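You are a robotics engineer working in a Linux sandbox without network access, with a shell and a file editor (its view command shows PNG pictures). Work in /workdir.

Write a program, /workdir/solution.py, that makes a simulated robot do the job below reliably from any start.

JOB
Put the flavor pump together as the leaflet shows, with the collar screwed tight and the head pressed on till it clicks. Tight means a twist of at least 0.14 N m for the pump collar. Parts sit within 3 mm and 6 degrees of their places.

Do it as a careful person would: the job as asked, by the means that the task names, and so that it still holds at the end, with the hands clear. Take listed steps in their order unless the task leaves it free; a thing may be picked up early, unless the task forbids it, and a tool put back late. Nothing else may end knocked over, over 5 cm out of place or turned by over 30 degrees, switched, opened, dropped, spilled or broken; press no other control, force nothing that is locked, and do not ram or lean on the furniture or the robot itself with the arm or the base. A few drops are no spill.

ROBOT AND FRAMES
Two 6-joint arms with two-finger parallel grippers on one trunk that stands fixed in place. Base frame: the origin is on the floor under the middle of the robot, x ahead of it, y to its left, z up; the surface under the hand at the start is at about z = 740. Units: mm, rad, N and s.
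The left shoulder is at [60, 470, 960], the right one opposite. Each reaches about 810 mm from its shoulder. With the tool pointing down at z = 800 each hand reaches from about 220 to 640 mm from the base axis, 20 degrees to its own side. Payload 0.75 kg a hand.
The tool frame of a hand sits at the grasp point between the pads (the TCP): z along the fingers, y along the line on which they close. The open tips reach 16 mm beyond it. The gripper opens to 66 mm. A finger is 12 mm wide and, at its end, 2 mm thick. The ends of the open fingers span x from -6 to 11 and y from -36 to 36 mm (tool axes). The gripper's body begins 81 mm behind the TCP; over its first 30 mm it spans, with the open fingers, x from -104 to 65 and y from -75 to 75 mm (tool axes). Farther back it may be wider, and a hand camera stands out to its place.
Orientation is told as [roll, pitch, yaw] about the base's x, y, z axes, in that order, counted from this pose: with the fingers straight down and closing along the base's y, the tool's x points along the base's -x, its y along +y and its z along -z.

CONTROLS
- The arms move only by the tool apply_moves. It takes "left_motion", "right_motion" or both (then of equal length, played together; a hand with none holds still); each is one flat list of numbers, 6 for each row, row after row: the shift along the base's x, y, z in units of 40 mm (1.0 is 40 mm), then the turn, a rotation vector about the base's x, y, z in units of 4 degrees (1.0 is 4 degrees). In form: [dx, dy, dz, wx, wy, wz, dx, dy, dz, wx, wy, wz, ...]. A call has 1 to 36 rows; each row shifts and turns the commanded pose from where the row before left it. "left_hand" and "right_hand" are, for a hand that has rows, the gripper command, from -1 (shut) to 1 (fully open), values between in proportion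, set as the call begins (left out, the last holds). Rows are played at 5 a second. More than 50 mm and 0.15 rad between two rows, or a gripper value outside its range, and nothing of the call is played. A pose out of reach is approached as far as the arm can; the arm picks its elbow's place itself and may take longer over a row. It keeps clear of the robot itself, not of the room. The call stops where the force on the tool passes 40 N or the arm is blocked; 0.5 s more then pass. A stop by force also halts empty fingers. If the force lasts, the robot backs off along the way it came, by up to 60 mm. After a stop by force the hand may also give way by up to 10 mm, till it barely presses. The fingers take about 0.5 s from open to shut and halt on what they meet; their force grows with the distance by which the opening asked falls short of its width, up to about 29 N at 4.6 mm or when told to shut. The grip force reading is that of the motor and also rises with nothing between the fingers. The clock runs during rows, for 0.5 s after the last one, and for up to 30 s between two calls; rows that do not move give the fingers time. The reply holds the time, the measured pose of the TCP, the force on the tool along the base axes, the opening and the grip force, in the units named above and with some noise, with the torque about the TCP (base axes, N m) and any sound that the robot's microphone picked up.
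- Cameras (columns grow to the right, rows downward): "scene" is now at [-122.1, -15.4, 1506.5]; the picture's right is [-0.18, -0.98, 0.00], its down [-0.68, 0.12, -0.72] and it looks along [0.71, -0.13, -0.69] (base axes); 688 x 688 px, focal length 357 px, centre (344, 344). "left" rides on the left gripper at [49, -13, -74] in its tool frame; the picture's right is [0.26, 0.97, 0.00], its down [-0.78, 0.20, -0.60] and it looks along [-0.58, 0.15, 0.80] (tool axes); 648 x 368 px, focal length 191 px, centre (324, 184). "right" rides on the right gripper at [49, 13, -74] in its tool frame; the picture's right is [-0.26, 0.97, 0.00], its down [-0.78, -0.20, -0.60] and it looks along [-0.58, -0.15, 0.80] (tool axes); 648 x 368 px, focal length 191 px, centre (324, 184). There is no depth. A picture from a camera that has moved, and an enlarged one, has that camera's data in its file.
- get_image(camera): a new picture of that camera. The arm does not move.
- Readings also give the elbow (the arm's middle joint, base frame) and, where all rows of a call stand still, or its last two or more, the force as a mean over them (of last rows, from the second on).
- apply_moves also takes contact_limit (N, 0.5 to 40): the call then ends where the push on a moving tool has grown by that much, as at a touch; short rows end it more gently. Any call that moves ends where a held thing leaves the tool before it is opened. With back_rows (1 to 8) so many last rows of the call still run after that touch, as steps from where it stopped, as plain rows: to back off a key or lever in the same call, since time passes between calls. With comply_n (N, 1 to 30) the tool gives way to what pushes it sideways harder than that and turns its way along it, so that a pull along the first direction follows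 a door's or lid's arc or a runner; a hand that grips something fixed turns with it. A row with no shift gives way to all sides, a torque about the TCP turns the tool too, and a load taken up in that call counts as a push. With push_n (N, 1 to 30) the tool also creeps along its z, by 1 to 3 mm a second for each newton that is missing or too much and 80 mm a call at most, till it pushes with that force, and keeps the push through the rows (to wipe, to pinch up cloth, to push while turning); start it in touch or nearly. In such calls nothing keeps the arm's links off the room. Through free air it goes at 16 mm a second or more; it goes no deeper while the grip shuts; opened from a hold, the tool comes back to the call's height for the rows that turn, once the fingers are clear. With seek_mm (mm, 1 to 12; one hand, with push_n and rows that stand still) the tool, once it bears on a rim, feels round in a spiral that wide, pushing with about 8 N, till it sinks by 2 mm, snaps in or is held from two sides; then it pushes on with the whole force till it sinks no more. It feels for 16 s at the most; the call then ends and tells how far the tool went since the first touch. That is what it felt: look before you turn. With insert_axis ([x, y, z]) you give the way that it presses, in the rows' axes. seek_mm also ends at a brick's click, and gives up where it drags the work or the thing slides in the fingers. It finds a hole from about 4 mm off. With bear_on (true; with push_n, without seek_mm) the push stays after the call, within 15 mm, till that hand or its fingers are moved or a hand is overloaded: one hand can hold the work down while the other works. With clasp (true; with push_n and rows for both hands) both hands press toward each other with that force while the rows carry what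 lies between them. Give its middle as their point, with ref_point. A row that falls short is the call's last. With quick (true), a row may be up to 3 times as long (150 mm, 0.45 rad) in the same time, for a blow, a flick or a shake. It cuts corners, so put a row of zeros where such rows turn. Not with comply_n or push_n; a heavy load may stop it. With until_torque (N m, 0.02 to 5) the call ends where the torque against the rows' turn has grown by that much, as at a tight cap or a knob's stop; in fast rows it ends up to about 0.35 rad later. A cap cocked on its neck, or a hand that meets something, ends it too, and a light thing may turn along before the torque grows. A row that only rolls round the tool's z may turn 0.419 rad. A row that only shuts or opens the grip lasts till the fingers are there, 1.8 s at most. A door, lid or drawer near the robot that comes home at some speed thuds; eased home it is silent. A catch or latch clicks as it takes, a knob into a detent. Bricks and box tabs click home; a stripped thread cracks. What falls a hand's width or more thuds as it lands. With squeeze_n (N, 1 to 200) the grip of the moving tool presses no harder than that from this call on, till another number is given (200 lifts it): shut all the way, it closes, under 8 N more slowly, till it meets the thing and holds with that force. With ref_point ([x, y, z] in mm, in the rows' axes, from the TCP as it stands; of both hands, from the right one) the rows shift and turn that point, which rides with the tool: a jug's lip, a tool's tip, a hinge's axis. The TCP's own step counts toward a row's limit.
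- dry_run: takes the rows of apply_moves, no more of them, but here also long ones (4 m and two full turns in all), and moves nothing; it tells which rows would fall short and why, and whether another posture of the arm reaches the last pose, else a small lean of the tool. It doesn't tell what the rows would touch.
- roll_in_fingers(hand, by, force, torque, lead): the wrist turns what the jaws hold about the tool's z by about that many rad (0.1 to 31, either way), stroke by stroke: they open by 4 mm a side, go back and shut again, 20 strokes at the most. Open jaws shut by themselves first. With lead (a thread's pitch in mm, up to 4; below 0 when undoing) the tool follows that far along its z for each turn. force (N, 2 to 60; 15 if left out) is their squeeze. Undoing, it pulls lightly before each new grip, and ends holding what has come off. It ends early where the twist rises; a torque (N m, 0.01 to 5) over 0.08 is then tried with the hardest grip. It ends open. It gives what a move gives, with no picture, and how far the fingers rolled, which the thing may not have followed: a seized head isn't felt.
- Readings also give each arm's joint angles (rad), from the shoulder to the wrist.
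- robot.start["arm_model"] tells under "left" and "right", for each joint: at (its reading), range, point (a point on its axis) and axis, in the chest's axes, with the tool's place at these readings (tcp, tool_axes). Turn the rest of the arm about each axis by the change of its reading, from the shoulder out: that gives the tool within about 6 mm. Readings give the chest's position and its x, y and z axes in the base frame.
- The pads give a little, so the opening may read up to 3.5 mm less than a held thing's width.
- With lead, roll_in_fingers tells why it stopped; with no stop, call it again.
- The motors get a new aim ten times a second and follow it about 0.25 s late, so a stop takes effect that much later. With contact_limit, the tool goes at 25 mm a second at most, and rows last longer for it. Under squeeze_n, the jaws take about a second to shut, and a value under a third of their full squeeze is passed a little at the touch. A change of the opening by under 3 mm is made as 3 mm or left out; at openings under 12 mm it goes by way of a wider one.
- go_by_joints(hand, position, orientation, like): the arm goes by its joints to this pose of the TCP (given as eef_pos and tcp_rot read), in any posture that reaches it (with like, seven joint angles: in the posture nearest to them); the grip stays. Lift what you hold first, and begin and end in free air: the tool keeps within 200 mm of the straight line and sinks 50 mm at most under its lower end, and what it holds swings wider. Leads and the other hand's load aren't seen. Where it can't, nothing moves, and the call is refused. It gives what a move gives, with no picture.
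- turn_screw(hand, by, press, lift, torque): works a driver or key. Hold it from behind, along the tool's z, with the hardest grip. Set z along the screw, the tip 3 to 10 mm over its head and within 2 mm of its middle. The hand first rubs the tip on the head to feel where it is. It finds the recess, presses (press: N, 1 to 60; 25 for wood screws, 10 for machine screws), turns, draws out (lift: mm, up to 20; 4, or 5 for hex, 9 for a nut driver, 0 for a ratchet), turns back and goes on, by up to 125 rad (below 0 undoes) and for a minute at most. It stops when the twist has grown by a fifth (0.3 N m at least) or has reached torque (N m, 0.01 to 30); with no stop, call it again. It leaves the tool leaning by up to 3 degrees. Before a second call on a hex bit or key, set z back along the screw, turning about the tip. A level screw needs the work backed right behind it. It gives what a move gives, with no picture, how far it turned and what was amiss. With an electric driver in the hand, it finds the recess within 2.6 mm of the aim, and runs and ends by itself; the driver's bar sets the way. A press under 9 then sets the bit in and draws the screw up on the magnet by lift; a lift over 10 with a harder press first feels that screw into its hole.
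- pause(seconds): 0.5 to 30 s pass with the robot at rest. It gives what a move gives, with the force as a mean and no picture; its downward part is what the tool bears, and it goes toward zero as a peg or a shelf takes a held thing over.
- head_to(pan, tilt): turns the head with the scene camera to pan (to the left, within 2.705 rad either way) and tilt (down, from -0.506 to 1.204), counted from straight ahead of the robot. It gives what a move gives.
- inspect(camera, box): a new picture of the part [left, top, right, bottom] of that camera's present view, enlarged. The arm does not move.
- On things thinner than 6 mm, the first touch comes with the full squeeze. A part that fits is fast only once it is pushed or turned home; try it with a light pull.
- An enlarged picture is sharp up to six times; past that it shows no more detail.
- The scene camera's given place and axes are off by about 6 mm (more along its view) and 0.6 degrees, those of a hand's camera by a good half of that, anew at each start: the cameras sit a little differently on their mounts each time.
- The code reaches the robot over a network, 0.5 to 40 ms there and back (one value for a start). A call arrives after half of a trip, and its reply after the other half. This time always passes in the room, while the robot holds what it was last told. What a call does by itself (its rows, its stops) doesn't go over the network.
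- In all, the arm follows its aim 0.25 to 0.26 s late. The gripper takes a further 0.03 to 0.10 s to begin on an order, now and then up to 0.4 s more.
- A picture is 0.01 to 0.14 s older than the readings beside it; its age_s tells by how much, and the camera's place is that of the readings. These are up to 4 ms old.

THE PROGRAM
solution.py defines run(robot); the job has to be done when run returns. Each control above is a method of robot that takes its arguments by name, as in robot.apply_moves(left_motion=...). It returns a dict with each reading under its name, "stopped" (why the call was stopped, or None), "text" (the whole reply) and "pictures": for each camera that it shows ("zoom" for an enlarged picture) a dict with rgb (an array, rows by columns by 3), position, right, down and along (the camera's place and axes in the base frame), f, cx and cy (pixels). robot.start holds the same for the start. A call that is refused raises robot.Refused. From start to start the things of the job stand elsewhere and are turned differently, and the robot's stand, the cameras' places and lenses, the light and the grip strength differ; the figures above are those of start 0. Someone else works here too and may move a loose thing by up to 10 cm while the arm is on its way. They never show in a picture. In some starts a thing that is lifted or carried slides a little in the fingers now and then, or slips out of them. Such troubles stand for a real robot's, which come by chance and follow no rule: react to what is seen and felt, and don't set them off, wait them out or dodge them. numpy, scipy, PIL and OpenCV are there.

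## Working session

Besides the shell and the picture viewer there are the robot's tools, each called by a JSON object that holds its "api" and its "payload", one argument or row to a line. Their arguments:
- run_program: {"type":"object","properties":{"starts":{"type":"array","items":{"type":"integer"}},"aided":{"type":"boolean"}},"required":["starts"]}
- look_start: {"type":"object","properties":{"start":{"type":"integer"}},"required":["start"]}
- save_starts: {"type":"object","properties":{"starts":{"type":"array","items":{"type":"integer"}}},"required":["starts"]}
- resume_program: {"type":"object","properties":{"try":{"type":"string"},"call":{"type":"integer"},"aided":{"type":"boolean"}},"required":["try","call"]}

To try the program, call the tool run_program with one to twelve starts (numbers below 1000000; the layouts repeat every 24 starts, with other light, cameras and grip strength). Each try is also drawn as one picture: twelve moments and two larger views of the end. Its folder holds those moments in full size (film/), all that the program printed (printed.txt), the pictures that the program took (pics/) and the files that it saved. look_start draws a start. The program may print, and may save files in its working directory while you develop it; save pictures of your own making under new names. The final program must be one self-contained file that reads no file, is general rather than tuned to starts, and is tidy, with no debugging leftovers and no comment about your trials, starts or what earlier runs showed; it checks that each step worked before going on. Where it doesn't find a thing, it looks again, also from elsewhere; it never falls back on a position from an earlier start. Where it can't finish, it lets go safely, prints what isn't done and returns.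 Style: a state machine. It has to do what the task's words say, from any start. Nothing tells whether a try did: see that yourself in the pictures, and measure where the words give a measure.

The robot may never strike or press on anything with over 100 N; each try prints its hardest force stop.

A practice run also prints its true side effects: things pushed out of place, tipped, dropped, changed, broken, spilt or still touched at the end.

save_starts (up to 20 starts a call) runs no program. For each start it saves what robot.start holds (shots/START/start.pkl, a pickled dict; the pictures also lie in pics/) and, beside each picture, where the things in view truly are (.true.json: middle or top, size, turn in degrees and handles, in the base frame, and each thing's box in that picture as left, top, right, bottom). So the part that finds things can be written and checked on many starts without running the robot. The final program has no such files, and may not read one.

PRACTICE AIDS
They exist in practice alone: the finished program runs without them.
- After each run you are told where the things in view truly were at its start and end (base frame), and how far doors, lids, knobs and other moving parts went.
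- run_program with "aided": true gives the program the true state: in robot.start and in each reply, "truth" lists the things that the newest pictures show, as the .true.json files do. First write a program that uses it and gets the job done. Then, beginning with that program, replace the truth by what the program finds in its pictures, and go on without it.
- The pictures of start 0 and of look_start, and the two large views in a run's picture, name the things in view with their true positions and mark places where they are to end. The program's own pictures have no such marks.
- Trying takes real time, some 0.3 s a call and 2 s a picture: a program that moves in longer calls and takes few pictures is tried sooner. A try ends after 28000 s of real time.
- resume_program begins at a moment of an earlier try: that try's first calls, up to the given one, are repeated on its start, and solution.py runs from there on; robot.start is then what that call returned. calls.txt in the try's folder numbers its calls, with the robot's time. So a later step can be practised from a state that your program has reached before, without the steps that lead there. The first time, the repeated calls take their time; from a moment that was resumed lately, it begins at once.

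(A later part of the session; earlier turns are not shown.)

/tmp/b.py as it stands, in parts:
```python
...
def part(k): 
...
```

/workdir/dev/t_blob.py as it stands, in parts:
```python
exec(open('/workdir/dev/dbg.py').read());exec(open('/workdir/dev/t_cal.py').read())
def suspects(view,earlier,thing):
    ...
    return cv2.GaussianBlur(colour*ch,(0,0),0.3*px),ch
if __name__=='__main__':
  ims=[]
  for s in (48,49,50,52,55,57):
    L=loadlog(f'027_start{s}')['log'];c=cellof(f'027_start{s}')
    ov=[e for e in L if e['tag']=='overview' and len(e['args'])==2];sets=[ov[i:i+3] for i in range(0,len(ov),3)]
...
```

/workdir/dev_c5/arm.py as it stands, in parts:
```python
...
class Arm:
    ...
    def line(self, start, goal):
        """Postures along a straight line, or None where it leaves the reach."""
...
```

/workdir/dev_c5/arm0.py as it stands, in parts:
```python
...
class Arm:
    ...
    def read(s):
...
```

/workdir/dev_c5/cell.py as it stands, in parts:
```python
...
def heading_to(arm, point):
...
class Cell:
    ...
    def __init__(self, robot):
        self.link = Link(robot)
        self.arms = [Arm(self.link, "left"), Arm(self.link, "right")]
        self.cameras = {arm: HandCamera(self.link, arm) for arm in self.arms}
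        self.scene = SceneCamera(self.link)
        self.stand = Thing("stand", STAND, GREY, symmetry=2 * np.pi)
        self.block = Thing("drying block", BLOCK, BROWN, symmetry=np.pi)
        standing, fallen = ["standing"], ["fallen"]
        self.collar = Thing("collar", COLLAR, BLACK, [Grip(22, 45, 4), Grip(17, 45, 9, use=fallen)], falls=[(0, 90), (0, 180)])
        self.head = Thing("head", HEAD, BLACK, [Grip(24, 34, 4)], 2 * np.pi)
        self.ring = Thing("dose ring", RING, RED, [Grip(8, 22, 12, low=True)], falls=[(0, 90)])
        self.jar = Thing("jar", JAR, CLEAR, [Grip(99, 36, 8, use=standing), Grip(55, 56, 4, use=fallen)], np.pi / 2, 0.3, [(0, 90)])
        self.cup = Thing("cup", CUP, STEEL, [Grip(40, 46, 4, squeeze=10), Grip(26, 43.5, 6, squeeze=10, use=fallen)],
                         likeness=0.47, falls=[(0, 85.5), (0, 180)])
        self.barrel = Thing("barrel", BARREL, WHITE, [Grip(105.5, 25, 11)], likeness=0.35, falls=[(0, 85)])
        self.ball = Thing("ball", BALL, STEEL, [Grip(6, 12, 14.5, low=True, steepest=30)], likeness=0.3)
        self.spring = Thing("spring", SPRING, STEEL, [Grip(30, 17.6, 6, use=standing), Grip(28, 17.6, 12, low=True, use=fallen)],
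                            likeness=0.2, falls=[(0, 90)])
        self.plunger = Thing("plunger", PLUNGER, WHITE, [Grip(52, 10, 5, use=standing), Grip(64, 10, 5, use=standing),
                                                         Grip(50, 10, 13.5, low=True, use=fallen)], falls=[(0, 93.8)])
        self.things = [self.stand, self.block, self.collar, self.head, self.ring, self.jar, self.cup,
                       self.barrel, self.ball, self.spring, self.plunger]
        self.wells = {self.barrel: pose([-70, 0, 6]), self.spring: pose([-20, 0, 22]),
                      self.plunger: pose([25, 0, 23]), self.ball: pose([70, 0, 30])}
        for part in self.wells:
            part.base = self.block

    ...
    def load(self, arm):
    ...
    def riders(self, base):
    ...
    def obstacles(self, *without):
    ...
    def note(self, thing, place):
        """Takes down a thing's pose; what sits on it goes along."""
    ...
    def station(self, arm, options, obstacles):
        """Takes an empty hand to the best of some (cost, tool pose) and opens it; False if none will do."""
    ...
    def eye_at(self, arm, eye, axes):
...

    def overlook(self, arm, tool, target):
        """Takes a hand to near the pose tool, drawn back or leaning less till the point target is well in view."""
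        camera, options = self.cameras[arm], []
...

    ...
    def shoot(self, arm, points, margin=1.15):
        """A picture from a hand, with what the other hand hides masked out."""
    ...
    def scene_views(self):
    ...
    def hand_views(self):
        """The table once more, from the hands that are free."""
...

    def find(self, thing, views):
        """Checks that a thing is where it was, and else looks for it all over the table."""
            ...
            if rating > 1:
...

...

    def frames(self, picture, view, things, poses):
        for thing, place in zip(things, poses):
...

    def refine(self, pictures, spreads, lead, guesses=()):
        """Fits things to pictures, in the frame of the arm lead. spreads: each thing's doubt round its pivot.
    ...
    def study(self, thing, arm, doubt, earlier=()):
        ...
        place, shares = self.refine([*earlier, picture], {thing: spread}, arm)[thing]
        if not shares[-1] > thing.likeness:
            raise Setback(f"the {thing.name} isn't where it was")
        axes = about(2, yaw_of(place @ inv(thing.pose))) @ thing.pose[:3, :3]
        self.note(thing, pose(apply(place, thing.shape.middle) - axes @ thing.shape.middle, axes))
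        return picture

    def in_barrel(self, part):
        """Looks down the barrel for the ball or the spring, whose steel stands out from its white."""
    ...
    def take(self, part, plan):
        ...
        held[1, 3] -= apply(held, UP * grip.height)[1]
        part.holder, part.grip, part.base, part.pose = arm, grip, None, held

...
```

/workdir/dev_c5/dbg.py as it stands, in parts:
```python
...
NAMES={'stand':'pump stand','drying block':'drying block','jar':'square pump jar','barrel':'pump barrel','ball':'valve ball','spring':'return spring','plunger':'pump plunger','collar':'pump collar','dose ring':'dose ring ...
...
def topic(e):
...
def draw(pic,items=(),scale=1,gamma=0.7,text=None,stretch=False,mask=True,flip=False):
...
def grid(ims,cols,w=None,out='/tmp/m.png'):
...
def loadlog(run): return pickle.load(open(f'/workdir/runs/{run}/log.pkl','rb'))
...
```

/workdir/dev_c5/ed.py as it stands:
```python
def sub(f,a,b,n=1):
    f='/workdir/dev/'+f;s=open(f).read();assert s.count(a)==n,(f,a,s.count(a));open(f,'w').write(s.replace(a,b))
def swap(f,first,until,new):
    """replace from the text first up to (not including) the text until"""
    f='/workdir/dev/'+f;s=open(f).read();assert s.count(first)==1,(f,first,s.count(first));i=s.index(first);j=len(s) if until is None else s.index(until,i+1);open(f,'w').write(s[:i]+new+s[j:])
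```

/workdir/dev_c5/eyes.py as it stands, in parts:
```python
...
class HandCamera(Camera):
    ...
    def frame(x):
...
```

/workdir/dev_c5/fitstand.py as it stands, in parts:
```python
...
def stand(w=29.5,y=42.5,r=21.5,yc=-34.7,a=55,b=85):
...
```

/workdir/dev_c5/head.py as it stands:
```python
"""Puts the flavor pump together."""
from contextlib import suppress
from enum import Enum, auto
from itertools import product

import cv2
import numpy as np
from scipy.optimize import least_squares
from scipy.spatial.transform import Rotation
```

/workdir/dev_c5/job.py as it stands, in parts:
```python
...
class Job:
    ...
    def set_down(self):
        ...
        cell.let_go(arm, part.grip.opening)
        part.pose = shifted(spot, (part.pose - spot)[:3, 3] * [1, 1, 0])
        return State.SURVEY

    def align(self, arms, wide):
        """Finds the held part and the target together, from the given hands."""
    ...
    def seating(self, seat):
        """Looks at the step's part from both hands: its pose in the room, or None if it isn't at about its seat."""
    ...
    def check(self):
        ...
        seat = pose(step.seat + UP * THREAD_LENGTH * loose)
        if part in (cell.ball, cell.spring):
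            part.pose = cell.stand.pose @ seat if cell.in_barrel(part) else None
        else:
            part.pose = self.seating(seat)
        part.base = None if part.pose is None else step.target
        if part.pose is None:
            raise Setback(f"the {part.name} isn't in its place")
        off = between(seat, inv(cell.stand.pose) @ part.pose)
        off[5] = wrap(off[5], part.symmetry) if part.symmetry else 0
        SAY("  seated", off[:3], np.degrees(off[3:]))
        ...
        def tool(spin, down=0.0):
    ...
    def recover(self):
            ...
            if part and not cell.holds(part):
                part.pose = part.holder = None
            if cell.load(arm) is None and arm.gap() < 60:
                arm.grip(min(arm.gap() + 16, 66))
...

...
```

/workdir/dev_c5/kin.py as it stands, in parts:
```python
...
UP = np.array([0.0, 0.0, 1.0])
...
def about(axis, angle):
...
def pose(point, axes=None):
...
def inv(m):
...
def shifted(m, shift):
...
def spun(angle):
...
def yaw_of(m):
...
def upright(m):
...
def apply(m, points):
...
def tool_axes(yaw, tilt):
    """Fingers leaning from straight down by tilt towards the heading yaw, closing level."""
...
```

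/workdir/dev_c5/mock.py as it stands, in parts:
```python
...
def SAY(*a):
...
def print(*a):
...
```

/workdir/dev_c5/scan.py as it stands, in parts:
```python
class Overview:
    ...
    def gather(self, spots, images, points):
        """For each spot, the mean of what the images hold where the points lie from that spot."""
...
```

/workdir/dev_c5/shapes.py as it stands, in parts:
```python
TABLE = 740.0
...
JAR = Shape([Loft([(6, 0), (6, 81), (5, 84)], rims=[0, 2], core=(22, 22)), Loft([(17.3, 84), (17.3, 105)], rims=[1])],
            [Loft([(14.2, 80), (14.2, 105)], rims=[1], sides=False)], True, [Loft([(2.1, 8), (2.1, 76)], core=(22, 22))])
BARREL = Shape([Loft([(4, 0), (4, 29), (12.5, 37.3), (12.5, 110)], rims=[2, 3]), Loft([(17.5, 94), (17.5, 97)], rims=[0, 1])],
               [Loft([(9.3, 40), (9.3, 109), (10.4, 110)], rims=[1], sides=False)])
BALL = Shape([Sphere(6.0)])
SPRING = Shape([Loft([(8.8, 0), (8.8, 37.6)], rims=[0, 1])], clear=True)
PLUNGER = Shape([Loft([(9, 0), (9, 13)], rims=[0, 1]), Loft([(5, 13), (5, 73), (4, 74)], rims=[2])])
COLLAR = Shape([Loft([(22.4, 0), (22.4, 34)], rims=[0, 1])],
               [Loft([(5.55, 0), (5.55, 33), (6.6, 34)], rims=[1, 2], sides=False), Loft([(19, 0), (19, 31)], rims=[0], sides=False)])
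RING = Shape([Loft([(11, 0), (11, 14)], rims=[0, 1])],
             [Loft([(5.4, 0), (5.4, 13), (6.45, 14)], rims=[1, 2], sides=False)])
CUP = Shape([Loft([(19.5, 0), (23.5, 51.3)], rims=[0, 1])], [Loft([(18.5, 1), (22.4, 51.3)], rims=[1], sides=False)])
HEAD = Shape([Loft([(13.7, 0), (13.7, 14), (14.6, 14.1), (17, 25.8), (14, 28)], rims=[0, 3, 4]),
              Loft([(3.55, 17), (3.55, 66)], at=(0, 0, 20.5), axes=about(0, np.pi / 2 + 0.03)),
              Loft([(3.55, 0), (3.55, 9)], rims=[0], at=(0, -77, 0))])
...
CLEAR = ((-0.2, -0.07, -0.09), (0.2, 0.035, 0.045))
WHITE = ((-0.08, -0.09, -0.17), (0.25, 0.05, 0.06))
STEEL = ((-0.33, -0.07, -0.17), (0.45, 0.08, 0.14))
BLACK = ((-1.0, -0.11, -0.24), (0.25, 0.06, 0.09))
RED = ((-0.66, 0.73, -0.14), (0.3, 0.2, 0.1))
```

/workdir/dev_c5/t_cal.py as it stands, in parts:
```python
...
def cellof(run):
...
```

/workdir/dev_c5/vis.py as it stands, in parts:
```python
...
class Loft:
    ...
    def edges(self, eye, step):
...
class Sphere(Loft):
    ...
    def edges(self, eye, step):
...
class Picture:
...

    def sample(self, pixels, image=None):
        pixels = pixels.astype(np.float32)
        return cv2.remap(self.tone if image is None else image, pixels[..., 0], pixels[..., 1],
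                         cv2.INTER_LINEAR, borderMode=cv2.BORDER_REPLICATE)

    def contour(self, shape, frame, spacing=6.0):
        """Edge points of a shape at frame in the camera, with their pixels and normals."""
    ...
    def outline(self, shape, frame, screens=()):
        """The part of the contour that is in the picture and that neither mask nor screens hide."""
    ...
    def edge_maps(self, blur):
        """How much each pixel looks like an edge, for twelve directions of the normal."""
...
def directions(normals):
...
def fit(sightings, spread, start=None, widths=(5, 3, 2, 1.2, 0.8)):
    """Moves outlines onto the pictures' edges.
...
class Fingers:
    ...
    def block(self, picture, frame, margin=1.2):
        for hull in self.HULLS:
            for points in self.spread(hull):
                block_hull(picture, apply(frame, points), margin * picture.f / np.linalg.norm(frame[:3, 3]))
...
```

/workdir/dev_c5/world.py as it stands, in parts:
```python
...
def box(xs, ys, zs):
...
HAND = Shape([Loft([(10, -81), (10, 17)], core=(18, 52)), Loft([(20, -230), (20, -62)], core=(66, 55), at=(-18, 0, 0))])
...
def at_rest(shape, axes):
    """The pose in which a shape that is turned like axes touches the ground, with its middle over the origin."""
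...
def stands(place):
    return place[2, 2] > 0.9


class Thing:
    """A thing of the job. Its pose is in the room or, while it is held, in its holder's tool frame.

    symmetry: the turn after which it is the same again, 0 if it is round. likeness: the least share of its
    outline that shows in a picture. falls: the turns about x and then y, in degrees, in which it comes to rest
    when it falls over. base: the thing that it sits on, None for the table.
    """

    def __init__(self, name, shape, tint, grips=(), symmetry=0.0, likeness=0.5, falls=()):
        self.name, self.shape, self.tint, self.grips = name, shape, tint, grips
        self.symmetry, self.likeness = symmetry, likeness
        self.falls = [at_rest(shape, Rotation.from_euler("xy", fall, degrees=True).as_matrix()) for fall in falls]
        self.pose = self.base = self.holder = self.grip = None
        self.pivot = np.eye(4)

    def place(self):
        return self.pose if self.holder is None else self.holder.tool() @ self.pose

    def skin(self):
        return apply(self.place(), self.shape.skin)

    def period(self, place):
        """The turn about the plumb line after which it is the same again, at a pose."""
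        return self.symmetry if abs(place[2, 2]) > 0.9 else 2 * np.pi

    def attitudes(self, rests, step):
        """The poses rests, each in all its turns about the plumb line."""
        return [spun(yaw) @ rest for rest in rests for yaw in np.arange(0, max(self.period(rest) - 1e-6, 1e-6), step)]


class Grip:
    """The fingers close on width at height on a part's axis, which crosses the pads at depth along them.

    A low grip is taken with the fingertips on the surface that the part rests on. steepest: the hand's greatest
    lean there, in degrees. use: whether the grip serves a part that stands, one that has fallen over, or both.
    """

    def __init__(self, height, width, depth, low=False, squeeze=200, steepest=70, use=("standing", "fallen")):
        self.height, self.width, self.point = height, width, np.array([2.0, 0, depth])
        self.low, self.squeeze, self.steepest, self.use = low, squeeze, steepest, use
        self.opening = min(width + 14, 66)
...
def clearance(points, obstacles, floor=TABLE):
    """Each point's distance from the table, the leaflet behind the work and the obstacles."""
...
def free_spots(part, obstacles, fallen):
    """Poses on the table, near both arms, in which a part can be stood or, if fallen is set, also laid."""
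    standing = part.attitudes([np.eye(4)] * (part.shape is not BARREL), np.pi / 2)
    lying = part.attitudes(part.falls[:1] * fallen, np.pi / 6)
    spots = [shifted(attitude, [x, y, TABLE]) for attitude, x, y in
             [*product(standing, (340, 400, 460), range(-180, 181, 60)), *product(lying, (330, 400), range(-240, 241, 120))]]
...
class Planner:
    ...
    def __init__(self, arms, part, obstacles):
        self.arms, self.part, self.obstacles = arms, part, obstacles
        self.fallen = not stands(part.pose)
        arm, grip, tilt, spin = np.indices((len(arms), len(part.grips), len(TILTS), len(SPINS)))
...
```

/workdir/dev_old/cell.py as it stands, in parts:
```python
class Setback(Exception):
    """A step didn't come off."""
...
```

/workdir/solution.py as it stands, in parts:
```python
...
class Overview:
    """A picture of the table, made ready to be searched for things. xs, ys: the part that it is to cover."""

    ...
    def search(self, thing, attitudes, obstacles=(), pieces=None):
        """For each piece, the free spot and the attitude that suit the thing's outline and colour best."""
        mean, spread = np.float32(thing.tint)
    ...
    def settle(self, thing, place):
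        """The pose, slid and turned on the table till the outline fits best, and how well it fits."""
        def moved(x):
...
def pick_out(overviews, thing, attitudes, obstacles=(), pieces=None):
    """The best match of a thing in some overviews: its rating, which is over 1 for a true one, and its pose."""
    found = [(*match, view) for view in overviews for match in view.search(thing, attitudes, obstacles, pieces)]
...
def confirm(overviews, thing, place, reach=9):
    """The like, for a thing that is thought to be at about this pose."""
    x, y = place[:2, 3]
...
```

```bash
cd /workdir/dev; cat > t_loc.py <<'E'
exec(open('/workdir/dev/t_cal.py').read())
def orientations(thing,step):
    out=[]
    if thing.shape is BALL: return [at_rest(BALL,np.eye(3))]
    for lean in np.linspace(0,np.pi,2*int(np.pi/2/step+.5)+1):
        for heading in np.linspace(0,2*np.pi,max(int(2*np.pi*np.sin(lean)/step),1),endpoint=False):
            for roll in np.arange(0,max(thing.symmetry-1e-6,1e-6),np.pi/12):
                out.append(at_rest(thing.shape,about(2,heading)@about(1,lean)@about(2,roll)))
    return out
class Close(Overview):
    def __init__(self,picture,mm,mode):
        self.picture,self.view=picture,inv(picture.pose);self.open=(picture.blocked==0).astype(np.float32)
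        px=mm*picture.f/220
        k=cv2.getStructuringElement(cv2.MORPH_ELLIPSE,(2*int(px*mode)+1,)*2)
        self.edges=[cv2.GaussianBlur(cv2.dilate(m,k),(0,0),px*.6)*self.open+0.25*(1-self.open) for m in picture.edge_maps(2.0)]
        self.tint=picture.tone-np.median(picture.tone[self.open>0],axis=0)
    def scores(self,thing,attitude,spots):
        points,_,normals=self.picture.contour(thing.shape,self.view@shifted(attitude,spots.mean((0,1))),14)
        every=len(points)//50+1
        return self.gather(spots,[self.edges[k] for k in directions(normals[::every])],apply(attitude,points[::every]))
def locate(c,t,pics,point,mode=.6,top=12):
    r=t.shape.radius;views=[Close(p,max(r/16,1.5),mode) for p in pics];reach=25+r/2
    spots=views[0].spots(*(point[:2,None]+[-reach,reach]));found=[];t0=time.time()
    for a in orientations(t,.26):
        for lv in (0,32) if t.name in('ball','spring') else (0,):
            b=shifted(a,UP*lv);s=sum(v.scores(t,b,spots) for v in views)/len(views);found.append((s.max(),shifted(b,spots.reshape(-1,3)[s.argmax()])))
    found.sort(key=lambda f:-f[0]);res=[];t1=time.time()
    for rank,(s,p) in enumerate(found[:top]):
        t.pose=p;t.pivot=pose(t.shape.middle)
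        for _ in range(2):
            t.pose,sh=c.refine(pics,{t:[4,4,4,.12,.12,.12 if t.symmetry else 1e-6]},c.arms[0])[t]
        res.append((np.nanmean(sh),rank,s,t.pose))
    t.pose=None;res.sort(key=lambda f:-f[0]);return res,t1-t0,time.time()-t1
if __name__=='__main__':
  rng=np.random.default_rng(0);ims=[];mode=float(sys.argv[1])
  for name in sys.argv[2:]:
   for s in (48,49,50,52,55,57):
    L=loadlog(f'027_start{s}')['log'];c=cellof(f'027_start{s}');t=next(t for t in c.things if t.name==name)
    es=[e for e in L if e['tag']=='close' and e['name']==name]
    if len(es)<2: continue
    pics=[topic(e) for e in es];u=es[-1]['truth'][NAMES[name]];m=np.array(u['centre'])
    for p in pics: p.arm=c.arms[0];p.tools={c.arms[0]:p.pose}
    res,ta,tb=locate(c,t,pics,m+rng.uniform(-15,15,3),mode)
    print(s,name,'tilt',u['tilt'],'z',m[2],'%.0fs %.0fs'%(ta,tb),' | '.join('%.2f r%d %.2f d%.0f t%.0f'%(sh,rk,sc,np.linalg.norm(apply(p,t.shape.middle)-m),np.degrees(np.arccos(p[2,2]))) for sh,rk,sc,p in res[:1]+res[1::4]),flush=True)
    ims+=[draw(p,[(t.shape,inv(p.pose)@res[0][3])],flip=True,text=f'{s} {name}') for p in pics]
  grid(ims,4,460,'/tmp/m_%s.png'%sys.argv[2].replace(' ',''))
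E
export OMP_NUM_THREADS=1 OPENBLAS_NUM_THREADS=1; (python3 t_loc.py .6 jar > /tmp/o1 2>&1 &  python3 t_loc.py .6 barrel ball spring plunger collar "dose ring" cup > /tmp/o2 2>&1; wait); cat /tmp/o1 /tmp/o2
```

```text
48 jar tilt 65 z 795.0 5s 3s 0.60 r11 0.52 d26 t115 | 0.58 r3 0.57 d25 t114 | 0.53 r1 0.58 d6 t65 | 0.27 r2 0.58 d43 t121
49 jar tilt 90 z 768.0 6s 3s 0.58 r7 0.49 d3 t90 | 0.58 r6 0.49 d3 t90 | 0.53 r1 0.51 d19 t90 | 0.24 r8 0.49 d29 t122
50 jar tilt 90 z 777.0 5s 3s 0.53 r1 0.55 d6 t90 | 0.53 r3 0.51 d6 t90 | 0.50 r4 0.51 d30 t86 | 0.34 r9 0.49 d17 t99
52 jar tilt 90 z 777.0 5s 3s 0.55 r5 0.49 d2 t90 | 0.54 r1 0.53 d2 t90 | 0.40 r11 0.46 d4 t91 | 0.31 r10 0.46 d8 t92
55 jar tilt 0 z 792.0 5s 2s 0.56 r1 0.50 d6 t0 | 0.56 r2 0.47 d6 t0 | 0.27 r7 0.45 d37 t135 | 0.22 r9 0.45 d35 t95
57 jar tilt 90 z 768.0 6s 3s 0.53 r5 0.50 d5 t90 | 0.52 r0 0.57 d5 t90 | 0.50 r6 0.49 d27 t90 | 0.34 r11 0.46 d22 t82
48 barrel tilt 0 z 801.0 1s 2s 0.66 r4 0.49 d8 t0 | 0.27 r9 0.47 d50 t94 | 0.23 r6 0.48 d22 t47 | 0.17 r2 0.50 d43 t22
49 barrel tilt 86 z 754.0 1s 3s 0.62 r6 0.48 d2 t87 | 0.62 r3 0.51 d2 t87 | 0.27 r11 0.45 d3 t101 | 0.22 r7 0.47 d51 t134
50 barrel tilt 0 z 795.0 1s 2s 0.64 r3 0.45 d6 t0 | 0.64 r0 0.62 d6 t0 | 0.29 r6 0.44 d16 t13 | 0.19 r10 0.42 d58 t46
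52 barrel tilt 86 z 754.0 1s 2s 0.61 r1 0.55 d4 t86 | 0.61 r0 0.66 d4 t86 | 0.26 r10 0.44 d30 t126 | 0.21 r4 0.46 d13 t86
55 barrel tilt 3 z 801.0 1s 2s 0.61 r3 0.43 d8 t3 | 0.60 r10 0.43 d8 t3 | 0.26 r8 0.43 d38 t62 | 0.23 r6 0.43 d25 t38
57 barrel tilt 86 z 754.0 1s 2s 0.61 r0 0.54 d8 t87 | 0.60 r1 0.48 d8 t87 | 0.25 r5 0.46 d16 t65 | 0.21 r10 0.42 d67 t134
48 ball tilt 9 z 746.0 0s 0s 0.26 r0 0.46 d42 t0 | 0.21 r1 0.36 d27 t0
49 ball tilt 6 z 780.0 0s 0s 0.79 r0 0.63 d3 t0 | 0.30 r1 0.31 d29 t0
52 ball tilt 15 z 776.0 0s 0s 0.71 r0 0.66 d3 t0 | 0.38 r1 0.50 d43 t0
55 ball tilt 150 z 746.0 0s 0s 0.67 r0 0.57 d9 t0 | 0.20 r1 0.32 d44 t0
57 ball tilt 7 z 780.0 0s 0s 0.75 r0 0.61 d9 t0 | 0.32 r1 0.46 d47 t0
48 spring tilt 0 z 781.0 1s 1s 0.39 r9 0.49 d5 t13 | 0.35 r2 0.53 d4 t44 | 0.31 r5 0.50 d7 t45 | 0.25 r7 0.50 d15 t41
49 spring tilt 0 z 759.0 1s 1s 0.51 r1 0.66 d5 t1 | 0.51 r0 0.67 d5 t180 | 0.36 r7 0.55 d4 t166 | 0.35 r9 0.55 d5 t14
50 spring tilt 90 z 749.0 1s 2s 0.42 r1 0.54 d7 t93 | 0.38 r0 0.54 d4 t85 | 0.26 r3 0.51 d12 t43 | 0.23 r11 0.47 d13 t148
52 spring tilt 0 z 793.0 1s 2s 0.53 r1 0.64 d5 t1 | 0.52 r0 0.64 d5 t179 | 0.35 r4 0.55 d16 t44 | 0.34 r5 0.55 d13 t149
55 spring tilt 0 z 781.0 1s 1s 0.43 r2 0.53 d19 t137 | 0.40 r7 0.51 d18 t45 | 0.37 r1 0.54 d20 t48 | 0.34 r9 0.50 d9 t165
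57 spring tilt 90 z 749.0 1s 2s 0.41 r1 0.56 d11 t92 | 0.41 r0 0.57 d10 t88 | 0.28 r7 0.49 d11 t135 | 0.22 r5 0.50 d18 t152
48 plunger tilt 94 z 747.0 1s 2s 0.52 r0 0.61 d7 t95 | 0.52 r2 0.58 d7 t95 | 0.32 r9 0.54 d17 t85 | 0.25 r4 0.56 d43 t43
49 plunger tilt 94 z 747.0 1s 2s 0.75 r0 0.74 d4 t94 | 0.75 r1 0.57 d4 t94 | 0.37 r6 0.53 d38 t89 | 0.26 r7 0.52 d47 t101
50 plunger tilt 94 z 747.0 1s 2s 0.70 r0 0.75 d7 t94 | 0.69 r1 0.67 d7 t94 | 0.40 r8 0.59 d15 t67 | 0.34 r11 0.57 d23 t65
52 plunger tilt 94 z 747.0 1s 2s 0.69 r4 0.57 d4 t94 | 0.68 r0 0.68 d4 t94 | 0.39 r5 0.56 d3 t84 | 0.23 r9 0.52 d6 t107
55 plunger tilt 94 z 747.0 1s 2s 0.42 r10 0.47 d38 t92 | 0.38 r0 0.54 d24 t137 | 0.35 r1 0.53 d38 t137 | 0.31 r4 0.51 d37 t47
57 plunger tilt 0 z 800.0 1s 2s 0.34 r11 0.43 d50 t75 | 0.32 r1 0.46 d54 t127 | 0.27 r9 0.43 d31 t18 | 0.25 r10 0.43 d18 t151
48 collar tilt 0 z 757.0 1s 3s 0.80 r5 0.48 d7 t0 | 0.80 r1 0.51 d7 t0 | 0.80 r6 0.48 d7 t0 | 0.24 r11 0.46 d6 t172
49 collar tilt 0 z 757.0 1s 3s 0.79 r2 0.49 d5 t0 | 0.79 r5 0.47 d5 t0 | 0.74 r9 0.45 d5 t0 | 0.26 r6 0.47 d9 t89
50 collar tilt 0 z 757.0 1s 3s 0.75 r0 0.68 d6 t0 | 0.59 r1 0.58 d6 t180 | 0.27 r11 0.45 d10 t94 | 0.24 r5 0.47 d7 t167
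52 collar tilt 0 z 757.0 1s 3s 0.78 r11 0.46 d3 t0 | 0.78 r2 0.50 d3 t0 | 0.58 r1 0.58 d3 t180 | 0.25 r3 0.50 d6 t169
55 collar tilt 0 z 757.0 1s 4s 0.75 r0 0.60 d6 t0 | 0.57 r1 0.52 d6 t180 | 0.27 r10 0.44 d7 t11 | 0.25 r9 0.45 d7 t90
57 collar tilt 0 z 757.0 1s 4s 0.77 r6 0.45 d8 t0 | 0.77 r0 0.69 d8 t0 | 0.30 r8 0.45 d5 t8 | 0.24 r2 0.47 d8 t168
48 dose ring tilt 180 z 747.0 1s 2s 0.85 r5 0.61 d6 t1 | 0.85 r9 0.60 d6 t1 | 0.85 r3 0.62 d6 t1 | 0.84 r11 0.58 d6 t179
49 dose ring tilt 180 z 747.0 1s 2s 0.86 r7 0.57 d3 t0 | 0.86 r2 0.63 d3 t0 | 0.86 r0 0.68 d3 t0 | 0.83 r11 0.55 d3 t180
50 dose ring tilt 90 z 750.0 1s 2s 0.84 r0 0.62 d5 t90 | 0.84 r2 0.58 d5 t90 | 0.78 r7 0.55 d5 t90 | 0.32 r11 0.53 d5 t147
52 dose ring tilt 0 z 747.0 1s 2s 0.84 r3 0.62 d3 t0 | 0.83 r5 0.60 d3 t0 | 0.83 r6 0.60 d3 t0 | 0.82 r4 0.61 d3 t180
55 dose ring tilt 0 z 747.0 1s 2s 0.87 r0 0.42 d41 t180 | 0.87 r5 0.38 d41 t180 | 0.42 r8 0.37 d41 t132 | 0.22 r3 0.39 d34 t119
57 dose ring tilt 0 z 747.0 1s 2s 0.87 r7 0.59 d5 t0 | 0.87 r3 0.62 d5 t0 | 0.87 r9 0.56 d5 t0 | 0.83 r4 0.60 d5 t180
48 cup tilt 85 z 761.0 1s 2s 0.69 r1 0.54 d5 t85 | 0.69 r0 0.58 d5 t85 | 0.32 r6 0.44 d3 t96 | 0.22 r7 0.44 d7 t105
49 cup tilt 0 z 766.0 1s 2s 0.73 r8 0.46 d4 t0 | 0.72 r2 0.50 d4 t0 | 0.33 r4 0.49 d4 t172 | 0.24 r3 0.49 d3 t167
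50 cup tilt 0 z 766.0 1s 2s 0.67 r0 0.72 d5 t1 | 0.52 r7 0.48 d9 t2 | 0.27 r8 0.47 d18 t135 | 0.24 r11 0.47 d20 t48
52 cup tilt 85 z 761.0 1s 3s 0.72 r1 0.49 d2 t85 | 0.72 r5 0.45 d2 t85 | 0.30 r4 0.46 d1 t105 | 0.24 r10 0.43 d2 t94
55 cup tilt 0 z 766.0 1s 3s 0.28 r2 0.39 d12 t45 | 0.22 r0 0.41 d9 t72 | 0.17 r3 0.37 d11 t65 | 0.15 r9 0.34 d36 t110
57 cup tilt 0 z 766.0 1s 3s 0.76 r6 0.51 d7 t1 | 0.76 r0 0.76 d7 t1 | 0.32 r2 0.52 d10 t170 | 0.27 r5 0.51 d6 t174
```

```bash
cd /workdir/dev; cat > scan.py <<'E'
SPOT_STEP = 3.0


def spots_in(xs, ys):
    x, y = np.meshgrid(np.arange(*xs, SPOT_STEP), np.arange(*ys, SPOT_STEP))
    return np.dstack([x, y, np.full(x.shape, TABLE)])


def best_spot(spots, scores):
    return scores.max(), spots.reshape(-1, 3)[scores.argmax()]


def gather(picture, spots, images, points):
    """For each spot on the table, the mean of what the images hold where the points lie from that spot."""
    view = inv(picture.pose)
    lens = np.array([[picture.f, 0, picture.centre[0]], [0, picture.f, picture.centre[1]], [0, 0, 1]])
    return sum(cv2.warpPerspective(image, lens @ np.column_stack([view[:3, :2] * SPOT_STEP, seen]),
                                   spots.shape[1::-1], flags=cv2.WARP_INVERSE_MAP)
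               for image, seen in zip(images, apply(view, points + spots[0, 0]))) / len(points)


def match(picture, edges, shape, attitude, spots, spacing):
    """For each spot, how well the outline of a shape that rests there lies on a picture's edges."""
    points, _, normals = picture.contour(shape, inv(picture.pose) @ shifted(attitude, spots.mean((0, 1))), spacing)
    if len(points) < 8:
        return np.zeros(spots.shape[:2])
    every = len(points) // 70 + 1
    return gather(picture, spots, [edges[k] for k in directions(normals[::every])], apply(attitude, points[::every]))


class Overview:
    """A picture of the table, made ready to be searched for things. xs, ys: the part that it is to cover."""

    def __init__(self, picture, xs, ys, piece=1000):
        self.picture, self.view, self.spots = picture, inv(picture.pose), spots_in(xs, ys)
        self.pieces = [((x, min(x + piece, xs[1])), (y, min(y + piece, ys[1])))
                       for x in np.arange(*xs, piece) for y in np.arange(*ys, piece)]
        self.open = (picture.blocked == 0).astype(np.float32)
        self.edges = [m * self.open for m in picture.edge_maps(2.0)]
        tones, shown = (gather(picture, self.spots, [image], np.zeros((1, 3))) for image in (picture.tone, self.open))
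        self.tint = picture.tone - (np.median(tones[shown > 0], axis=0) if shown.any() else 0)

    def colour(self, thing):
        mean, spread = np.float32(thing.tint)
        return self.open / (1 + (((self.tint - mean) / spread) ** 2).sum(2) / 3)

    def search(self, thing, attitudes, obstacles=(), pieces=None):
        """For each piece, the free spot and the attitude that suit the thing's outline and colour best."""
        colours = [self.colour(thing) ** 2] * len(thing.shape.inside)
        for piece in pieces or self.pieces:
            spots, best = spots_in(*piece), (0.0, None)
            free = np.ones(spots.shape[:2])
            for shape, place in obstacles:
                free *= shape.distance(apply(inv(place), spots + UP * 8)) > 3
            for attitude in attitudes:
                scores = free * match(self.picture, self.edges, thing.shape, attitude, spots, 6)
                scores *= np.sqrt(gather(self.picture, spots, colours, apply(attitude, thing.shape.inside)))
                score, spot = best_spot(spots, scores)
                if score > best[0]:
                    best = score, shifted(attitude, spot)
            yield best

    def settle(self, thing, place):
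        """The pose, slid and turned on the table till the outline fits best, and how well it fits."""
        def moved(x):
            return pose(place[:3, 3] + [x[0], x[1], 0], about(2, x[2]) @ place[:3, :3])

        x, _, shares = fit(lambda x: [(self.picture, thing.shape, self.view @ moved(x))], [4, 4, 0.08], widths=(3, 2, 1.3, 1.0))
        return moved(x), np.nan_to_num(shares[0])

    def patches(self, thing, earlier, known):
        """Patches of a thing's colour and size, beside the known things and new since an earlier view if there is one."""
        picture, radius = self.picture, thing.shape.radius
        likely = self.colour(thing)
        if earlier:
            change = cv2.GaussianBlur(picture.tone - earlier.picture.tone, (0, 0), 1.0) * [1, 2.5, 2.5]
            likely *= np.clip(np.linalg.norm(change, axis=2) / 0.08 - 0.7, 0, 1)
        for other in known:
            cv2.fillConvexPoly(likely, picture.hull(apply(self.view, other.skin())), 0)
        scores = cv2.GaussianBlur(gather(picture, self.spots, [likely], UP[None] * 20), (0, 0), 0.3 * radius / SPOT_STEP)
        for _ in range(4):
            score, spot = best_spot(self.spots, scores)
            yield score, spot + UP * 20
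            scores *= np.linalg.norm(self.spots - spot, axis=2) > radius + 15


def pick_out(overviews, thing, attitudes, obstacles=(), pieces=None):
    """The best match of a thing in some overviews: its rating, which is over 1 for a true one, and its pose."""
    found = [(*best, view) for view in overviews for best in view.search(thing, attitudes, obstacles, pieces)]
    best = (0.0, None)
    for score, place, view in sorted(found, key=itemgetter(0), reverse=True)[:3]:
        if score > 0.1:
            place, share = view.settle(thing, place)
            best = max(best, (np.sqrt(score * share) / (0.8 * thing.likeness), place), key=itemgetter(0))
    return best


def confirm(overviews, thing, place, reach=9):
    """The like, for a thing that is thought to be at about this pose."""
    x, y = place[:2, 3]
    piece = ((x - reach, x + reach + 1), (y - reach, y + reach + 1))
    return pick_out(overviews, thing, [shifted(place, [-x, -y, -TABLE])], pieces=[piece])


def suspects(overviews, earlier, thing, known):
    """The points at which a lost thing may be, the likeliest first."""
    found = [patch for view, before in zip_longest(overviews, earlier) for patch in view.patches(thing, before, known)]
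    points = []
    for score, point in sorted(found, key=itemgetter(0), reverse=True):
        if score > 0.18 and all(np.linalg.norm(point - other) > 30 for other in points):
            points.append(point)
    return points[:4]


def sift(pictures, thing, spots, levels):
    """The poses, in any attitude and on any of the levels, whose outlines suit several pictures of one place best."""
    maps = []
    for picture in pictures:
        slack = 0.6 * max(thing.shape.radius / 16, 1.5) * picture.f / np.linalg.norm(picture.pose[:3, 3] - spots.mean((0, 1)))
        disc = cv2.getStructuringElement(cv2.MORPH_ELLIPSE, (2 * int(slack) + 1,) * 2)
        maps.append([np.where(picture.blocked, np.float32(0.25), cv2.GaussianBlur(cv2.dilate(m, disc), (0, 0), slack))
                     for m in picture.edge_maps(2.0)])
    found = []
    for rest, level in product(thing.tumbles(), levels):
        attitude = shifted(rest, UP * level)
        score, spot = best_spot(spots, sum(match(p, m, thing.shape, attitude, spots, 14) for p, m in zip(pictures, maps)))
        found.append((score, shifted(attitude, spot)))
    return [place for _, place in sorted(found, key=itemgetter(0), reverse=True)[:16]]
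E
cat > /tmp/e.py <<'E'
exec(open('/workdir/dev/ed.py').read())
sub('head.py','from itertools import product\n','from itertools import product, zip_longest\nfrom operator import itemgetter\n')
sub('vis.py','''    def sample(self, pixels, image=None):
        pixels = pixels.astype(np.float32)
        return cv2.remap(self.tone if image is None else image, pixels[..., 0], pixels[..., 1],
                         cv2.INTER_LINEAR, borderMode=cv2.BORDER_REPLICATE)
''','''    def hull(self, points):
        return cv2.convexHull(np.clip(self.pixels(points), -3e4, 3e4).astype(np.int32))

    def sample(self, pixels):
        pixels = pixels.astype(np.float32)
        return cv2.remap(self.tone, pixels[..., 0], pixels[..., 1], cv2.INTER_LINEAR, borderMode=cv2.BORDER_REPLICATE)
''')
swap('vis.py','''        for hull in self.HULLS:
            for points in self.spread(hull):''',None,'''        border = int(2 * margin * picture.f / np.linalg.norm(frame[:3, 3]) + 1)
        for hull in (picture.hull(apply(frame, points)) for corners in self.HULLS for points in self.spread(corners)):
            cv2.fillConvexPoly(picture.blocked, hull, 1)
            cv2.polylines(picture.blocked, [hull], True, 1, border)
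''')
swap('world.py','class Thing:','class Grip:','''class Thing:
    """A thing of the job. Its pose is in the room or, while it is held, in its holder's tool frame; None if unknown.

    symmetry: the turn after which it is the same again, 0 if it is round. likeness: the least share of its
    outline that shows in a picture. base: the thing that it sits on, None for the table. home: where it last
    rested before it was lost. seen: the scene's views while it was there.
    """

    def __init__(self, name, shape, tint, grips=(), symmetry=0.0, likeness=0.5, reversible=False):
        self.name, self.shape, self.tint, self.grips = name, shape, tint, grips
        self.symmetry, self.likeness, self.reversible = symmetry, likeness, reversible
        self.pose = self.base = self.holder = self.grip = self.home = None
        self.pivot, self.seen = np.eye(4), []

    def place(self):
        return self.pose if self.holder is None else self.holder.tool() @ self.pose

    def skin(self):
        return apply(self.place(), self.shape.skin)

    def lose(self):
        self.home = self.home if self.holder or self.pose is None else self.pose
        self.pose = self.base = self.holder = None

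    def period(self, place):
        """The turn about the plumb line after which it is the same again, at a pose."""
        return self.symmetry if abs(place[2, 2]) > 0.99 else 2 * np.pi

    def attitudes(self, rest, step):
        """The pose rest in all its turns about the plumb line."""
        return [spun(yaw) @ rest for yaw in np.arange(0, max(self.period(rest) - 1e-6, 1e-6), step)]

    def tumbles(self):
        """Poses on the ground in all attitudes, about 15 degrees apart. A reversible thing has its top up or near."""
        step = np.pi / 12
        turns = [about(2, heading) @ about(1, lean) @ about(2, roll) for lean in np.arange(1 if self.shape is BALL else 13) * step
                 for heading in np.linspace(0, 2 * np.pi, max(round(24 * np.sin(lean)), 1), endpoint=False)
                 for roll in np.arange(0, max(self.symmetry - 1e-6, 1e-6), step)]
        return [at_rest(self.shape, axes) for axes in turns if not self.reversible or axes[:, 2] @ [-0.2, 0, 1] > -0.01]


''')
swap('world.py','    standing = part.attitudes([np.eye(4)]','    spots = [shifted','''    axes = part.place()[:3, :3]
    laid = at_rest(part.shape, about(1, np.pi / 2) @ about(2, np.arctan2(axes[2, 1], -axes[2, 0])))
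    standing = part.attitudes(np.eye(4), np.pi / 2) * (part.shape is not BARREL)
    lying = part.attitudes(laid, np.pi / 6) * fallen
''')
sub('world.py','self.fallen = not stands(part.pose)','self.fallen = not stands(part.pose)')
sub('world.py','    return place[2, 2] > 0.9\n','    return bool(place[2, 2] > 0.97)\n')
swap('cell.py','        standing, fallen = ["standing"]','        self.things = [','''        standing, fallen = ["standing"], ["fallen"]
        self.collar = Thing("collar", COLLAR, BLACK, [Grip(22, 45, 4), Grip(17, 45, 9, use=fallen)])
        self.head = Thing("head", HEAD, BLACK, [Grip(24, 34, 4)], 2 * np.pi)
        self.ring = Thing("dose ring", RING, RED, [Grip(8, 22, 12, low=True)], reversible=True)
        self.jar = Thing("jar", JAR, CLEAR, [Grip(99, 36, 8), Grip(55, 56, 4, use=fallen)], np.pi / 2, 0.3)
        self.cup = Thing("cup", CUP, STEEL, [Grip(40, 46, 4, squeeze=10), Grip(26, 43.5, 6, squeeze=10, use=fallen)], likeness=0.47)
        self.barrel = Thing("barrel", BARREL, WHITE, [Grip(105.5, 25, 11)], likeness=0.35)
        self.ball = Thing("ball", BALL, STEEL, [Grip(6, 12, 14.5, low=True, steepest=30)], likeness=0.3)
        self.spring = Thing("spring", SPRING, STEEL, [Grip(30, 17.6, 6, use=standing), Grip(28, 17.6, 12, low=True, use=fallen)],
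                            likeness=0.2, reversible=True)
        self.plunger = Thing("plunger", PLUNGER, WHITE, [Grip(52, 10, 5, use=standing), Grip(64, 10, 5, use=standing),
                                                         Grip(50, 10, 13.5, low=True, use=fallen)])
''')
sub('cell.py','''    def overlook(self, arm, tool, target):''','''    def circle(self, arm, target, swing):
        """Sets a hand up to look down at the point target, from as near to the bearing swing as it can."""
        options = []
        for share, tilt, distance in product((1, 0.7, 0.4, 0.1), (0.3, 0.45, 0.6, 0.75), (230, 260, 300)):
            heading = heading_to(arm, target) + swing * share
            eye = target - distance * tool_axes(heading, tilt + 0.15)[:, 2]
            options.append((distance / 60 - 6 * share + 4 * abs(tilt - 0.6), self.eye_at(arm, eye, tool_axes(heading, tilt))))
        return self.station(arm, options, [(HAND, self.other(arm).tool())])

    def overlook(self, arm, tool, target):''')
swap('cell.py','    def find(self, thing, views):','    def frames(','''    def search(self, thing, views):
        """Looks all over the table for a thing that stands."""
        rating, place = pick_out(views, thing, thing.attitudes(np.eye(4), np.radians(5)), self.obstacles(thing, *self.riders(thing)))
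        RATINGS.append((thing.name, "search", rating))
        if rating > 1 and thing is self.block:
            place = max((place, place @ spun(np.pi)), key=lambda p: sum(
                confirm(views, part, p @ self.wells[part])[0] for part in self.riders(thing) if part.tint is WHITE))
        if rating > 1:
            SAY("  found", thing.name, rating, place[:3, 3], np.degrees(yaw_of(place))) if thing.pose is not None or thing.home is not None else None
            self.note(thing, place)
        return rating > 1

    def make_out(self, part, pictures, point):
        """The pose, in any attitude, that a part has near a point in some pictures from one hand; None if it isn't there."""
        radius, found = part.shape.radius, [(0.0, None)]
        raised = clearance(point[None], [(t.shape, t.pose) for t in (self.stand, self.block) if t.pose is not None], 0)[0] < 35
        levels = np.linspace(0, 33, int(130 / radius) + 1) if raised else [0]
        spots = spots_in(*(point[:2, None] + np.array([-1, 1]) * (25 + radius / 2)))
        part.pivot, doubt = pose(part.shape.middle), [4, 4, 4, 0.12, 0.12, 0.12 if part.symmetry else 1e-6]
        for part.pose in sift(pictures, part, spots, levels) + [part.home]:
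            for _ in range(2):
                part.pose, shares = self.refine(pictures, {part: doubt}, pictures[0].arm)[part]
            counts = [len(picture.outline(part.shape, inv(picture.pose) @ part.pose)[0]) for picture in pictures]
            if np.median(np.nan_to_num(shares)) > max(part.likeness, 0.35) and -6 < part.skin()[:, 2].min() - TABLE:
                found.append((np.nansum((shares - 0.2) * counts), part.pose))
        part.pose = None
        SAY("  made out", part.name, point, [(int(m), int(np.degrees(np.arccos(p[2, 2]))), int(np.degrees(np.arctan2(p[1, 2], p[0, 2])))) for m, p in sorted(found[1:], key=itemgetter(0))[::-1]][::3])
        return max(found, key=itemgetter(0))[1]

    def seek(self, part, views, earlier):
        """Looks closely wherever a lost part may have come to rest."""
        known = [t for t in self.things if t.pose is not None and (t.grips or not earlier)]
        for point in suspects(views, earlier, part, known) + [apply(part.home, part.shape.middle)]:
            arm = min((a for a in self.arms if not self.load(a)), key=lambda a: np.linalg.norm(a.kin.shoulder - point))
            self.rest(self.other(arm))
            region = point + np.array(box((-1, 1), (-1, 1), (0,))) * (25 + part.shape.radius)
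            pictures = [self.shoot(arm, region, 1.0) for swing in (-0.9, 0, 0.9) if self.circle(arm, point, swing)]
            place = self.make_out(part, pictures, point) if len(pictures) > 1 else None
            if place is not None:
                part.pose = upright(place) if place[2, 2] > 0.997 else place
                if part.shape is BALL:
                    part.pose = pose(apply(place, BALL.middle) - BALL.middle)
                DEV(self, part, pictures)
                return True
        return False

    def find(self, thing, views, earlier):
        """Checks that a thing is where it was, and else looks for it."""
        if thing.pose is not None:
            rating = confirm(views, thing, thing.pose)[0]
            RATINGS.append((thing.name, "confirm", rating))
            if rating > 1:
                return True
            if thing.grips:
                thing.lose()
        return thing.home is not None and self.seek(thing, views, earlier) or self.search(thing, views)

    def survey(self, things, needed):
        """Finds the things on the table. Those that are needed are also sought from the hands; returns the missing."""
        views = self.scene_views()
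        missing = [thing for thing in things if not self.find(thing, views, thing.seen)]
        for thing in self.things:
            if thing.pose is not None and thing.holder is None:
                thing.seen = views
        missing = [thing for thing in missing if thing in needed and (thing.home is not None or not self.find(thing, views, []))]
        views = self.hand_views() if missing else []
        return [thing for thing in missing if not self.find(thing, views, [])]

''')
sub('cell.py','''        if not shares[-1] > thing.likeness:
            raise''','''        if not shares[-1] > thing.likeness:
            if thing.grips and thing.base in (None, self.block):
                thing.lose()
            raise''')
sub('cell.py','part.holder, part.grip, part.base, part.pose = arm, grip, None, held','part.holder, part.grip, part.base, part.home, part.pose = arm, grip, None, part.pose, held')
sub('job.py','''                part.pose = part.holder = None
''','''                part.lose()
''')
sub('job.py','''        part.pose = shifted(spot, (part.pose - spot)[:3, 3] * [1, 1, 0])
''','''        part.pose = shifted(spot, (part.pose - spot)[:3, 3] * [1, 1, 0])
        if not stands(spot):
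            part.lose()
''')
swap('job.py','        if part in (cell.ball, cell.spring):','        off = between','''        if part in (cell.ball, cell.spring):
            place = cell.stand.pose @ seat if cell.in_barrel(part) else None
        else:
            place = self.seating(seat)
        if place is None:
            part.lose()
            raise Setback(f"the {part.name} isn't in its place")
        part.pose, part.base = place, step.target
''')
E
python3 /tmp/e.py; grep -n "sample(\|block_hull\|falls\|\.STEP" *.py | grep -v "^x\|^t_\|fitstand"; cat mock.py
```

```text
cell.py:311:            return picture.sample(picture.pixels(apply(inv(picture.pose) @ place, points))[None])[0, :, 0]
vis.py:149:    def sample(self, pixels):
vis.py:182:        strips = [self.sample(line + k * along[:, None]) for k in (-2.5, -1.2, 0, 1.2, 2.5)]
exec(open('/workdir/dev/dbg.py').read())
class R:
    class Refused(Exception): pass
OUT=[];W=dict(q2=9,q4=9,room=99)
def _anchor(s):
    s.way=np.zeros(6)
    if not hasattr(s,'q'): s.q=np.delete(s.reading('joint angles'),2);s.g=66
Arm.anchor=_anchor;Arm.joints=lambda s:s.q.copy();Arm.gap=lambda s:s.g;Arm.park=Arm.relax=lambda s:None
def _follow(s,path,speed=1,**k):
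    for q in path:
        if q[2]<W['q2']: W['q2'],W['w2']=q[2],W['state']
        if q[4]<W['q4']: W['q4'],W['w4']=q[4],W['state']
    s.q=path[-1];return True
Arm.follow=_follow
def _settle(s,goal,*a,**k): s.slide(goal);return 0.0
Arm.settle=Arm.sink=_settle;Arm.bear_down=lambda *a:True;Arm.push=lambda s:0
def _grip(s,gap,**k):
    s.g=gap if gap else (45 if W['state'].startswith('SCREW') else W['width'])-2
    s.link.readings[s.side+'_torque']=[0,0,0.5 if W['n']>4 else 0];W['n']+=W['state'].startswith('SCREW');return s.g
Arm.grip=_grip
_take=Cell.take
def _tk(c,part,plan): W['width']=plan.grip.width;return _take(c,part,plan)
Cell.take=_tk
Cell.shoot=lambda *a:None
Cell.refine=lambda s,pics,spreads,lead,g=():{t:(t.pose,np.ones(len(pics))) for t in spreads}
Cell.survey=lambda s,*a:s.rest(*s.arms) or [];Cell.calibrate=lambda s:None
def SAY(*a):
    if a[0]=='  plan': OUT.append('%s %s%.0f/%.0f%s'%(W['job'].step.part.name.split()[-1][:3],a[1][0].upper(),a[2],a[3],'*' if len(a[4]) else ''))
    if a[0]=='  swing': OUT.append('sw %s%.0f/%.0f/%.0f'%(a[1][0].upper(),a[2],a[3],a[4][0]-a[4][1]))
def ENTER(job,state): W['state']=state.name+' '+(job.step.part.name if job.steps else '')
def _inb(c,part):
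    for arm in sorted(c.arms, key=lambda a: np.linalg.norm(a.kin.shoulder - c.barrel.pose[:3, 3])):
        c.rest(c.other(arm))
        if c.peer(arm,apply(c.barrel.pose,UP*110)): return True
    OUT.append('nopeer');return True
Cell.in_barrel=_inb
_w=Cell.watch
def _watch(*a):
    ok=_w(*a)
    if not ok: OUT.append('nowatch')
    return ok
Cell.watch=_watch
_p=print
def print(*a):
    if 'put together' not in a[0]: OUT.append('<%s: %s>'%(W['state'],a[0][:60]))
def mk(k):
    r=R();r.start=pickle.load(open(f'/workdir/shots/{k}/start.pkl','rb'));job=Job(r);c=job.cell;T={}
    for f in glob.glob(f'/workdir/shots/{k}/pics/*.true.json'):
        j=json.load(open(f));j=j if isinstance(j,list) else j['things'];T.update({t['name']:t for t in j})
    for t in c.things[:7]:
        if NAMES[t.name] in T:
            u=T[NAMES[t.name]];c.note(t,on_table(*u['centre'][:2],np.radians(u['yaw']))@pose([0,32.3*(t is c.head),0]))
        else: c.note(t,on_table(*dict(collar=(540,230),cup=(420,130),jar=(620,170),head=(400,-200)).get(t.name,(400,-100)),0));OUT.append('?'+t.name)
    return job
if __name__=='__main__':
  MOST_SETBACKS=1
  for k in [int(a) for a in sys.argv[1:]]:
    OUT.clear();W.update(q2=9,q4=9,n=0,state='');job=W['job']=mk(k);t0=time.time();job.run()
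    _p(k,' | '.join(OUT),'q2 %.2f %s q4 %.2f %s'%(W['q2'],W['w2'],W['q4'],W['w4']),'%.0fs'%(time.time()-t0))
```

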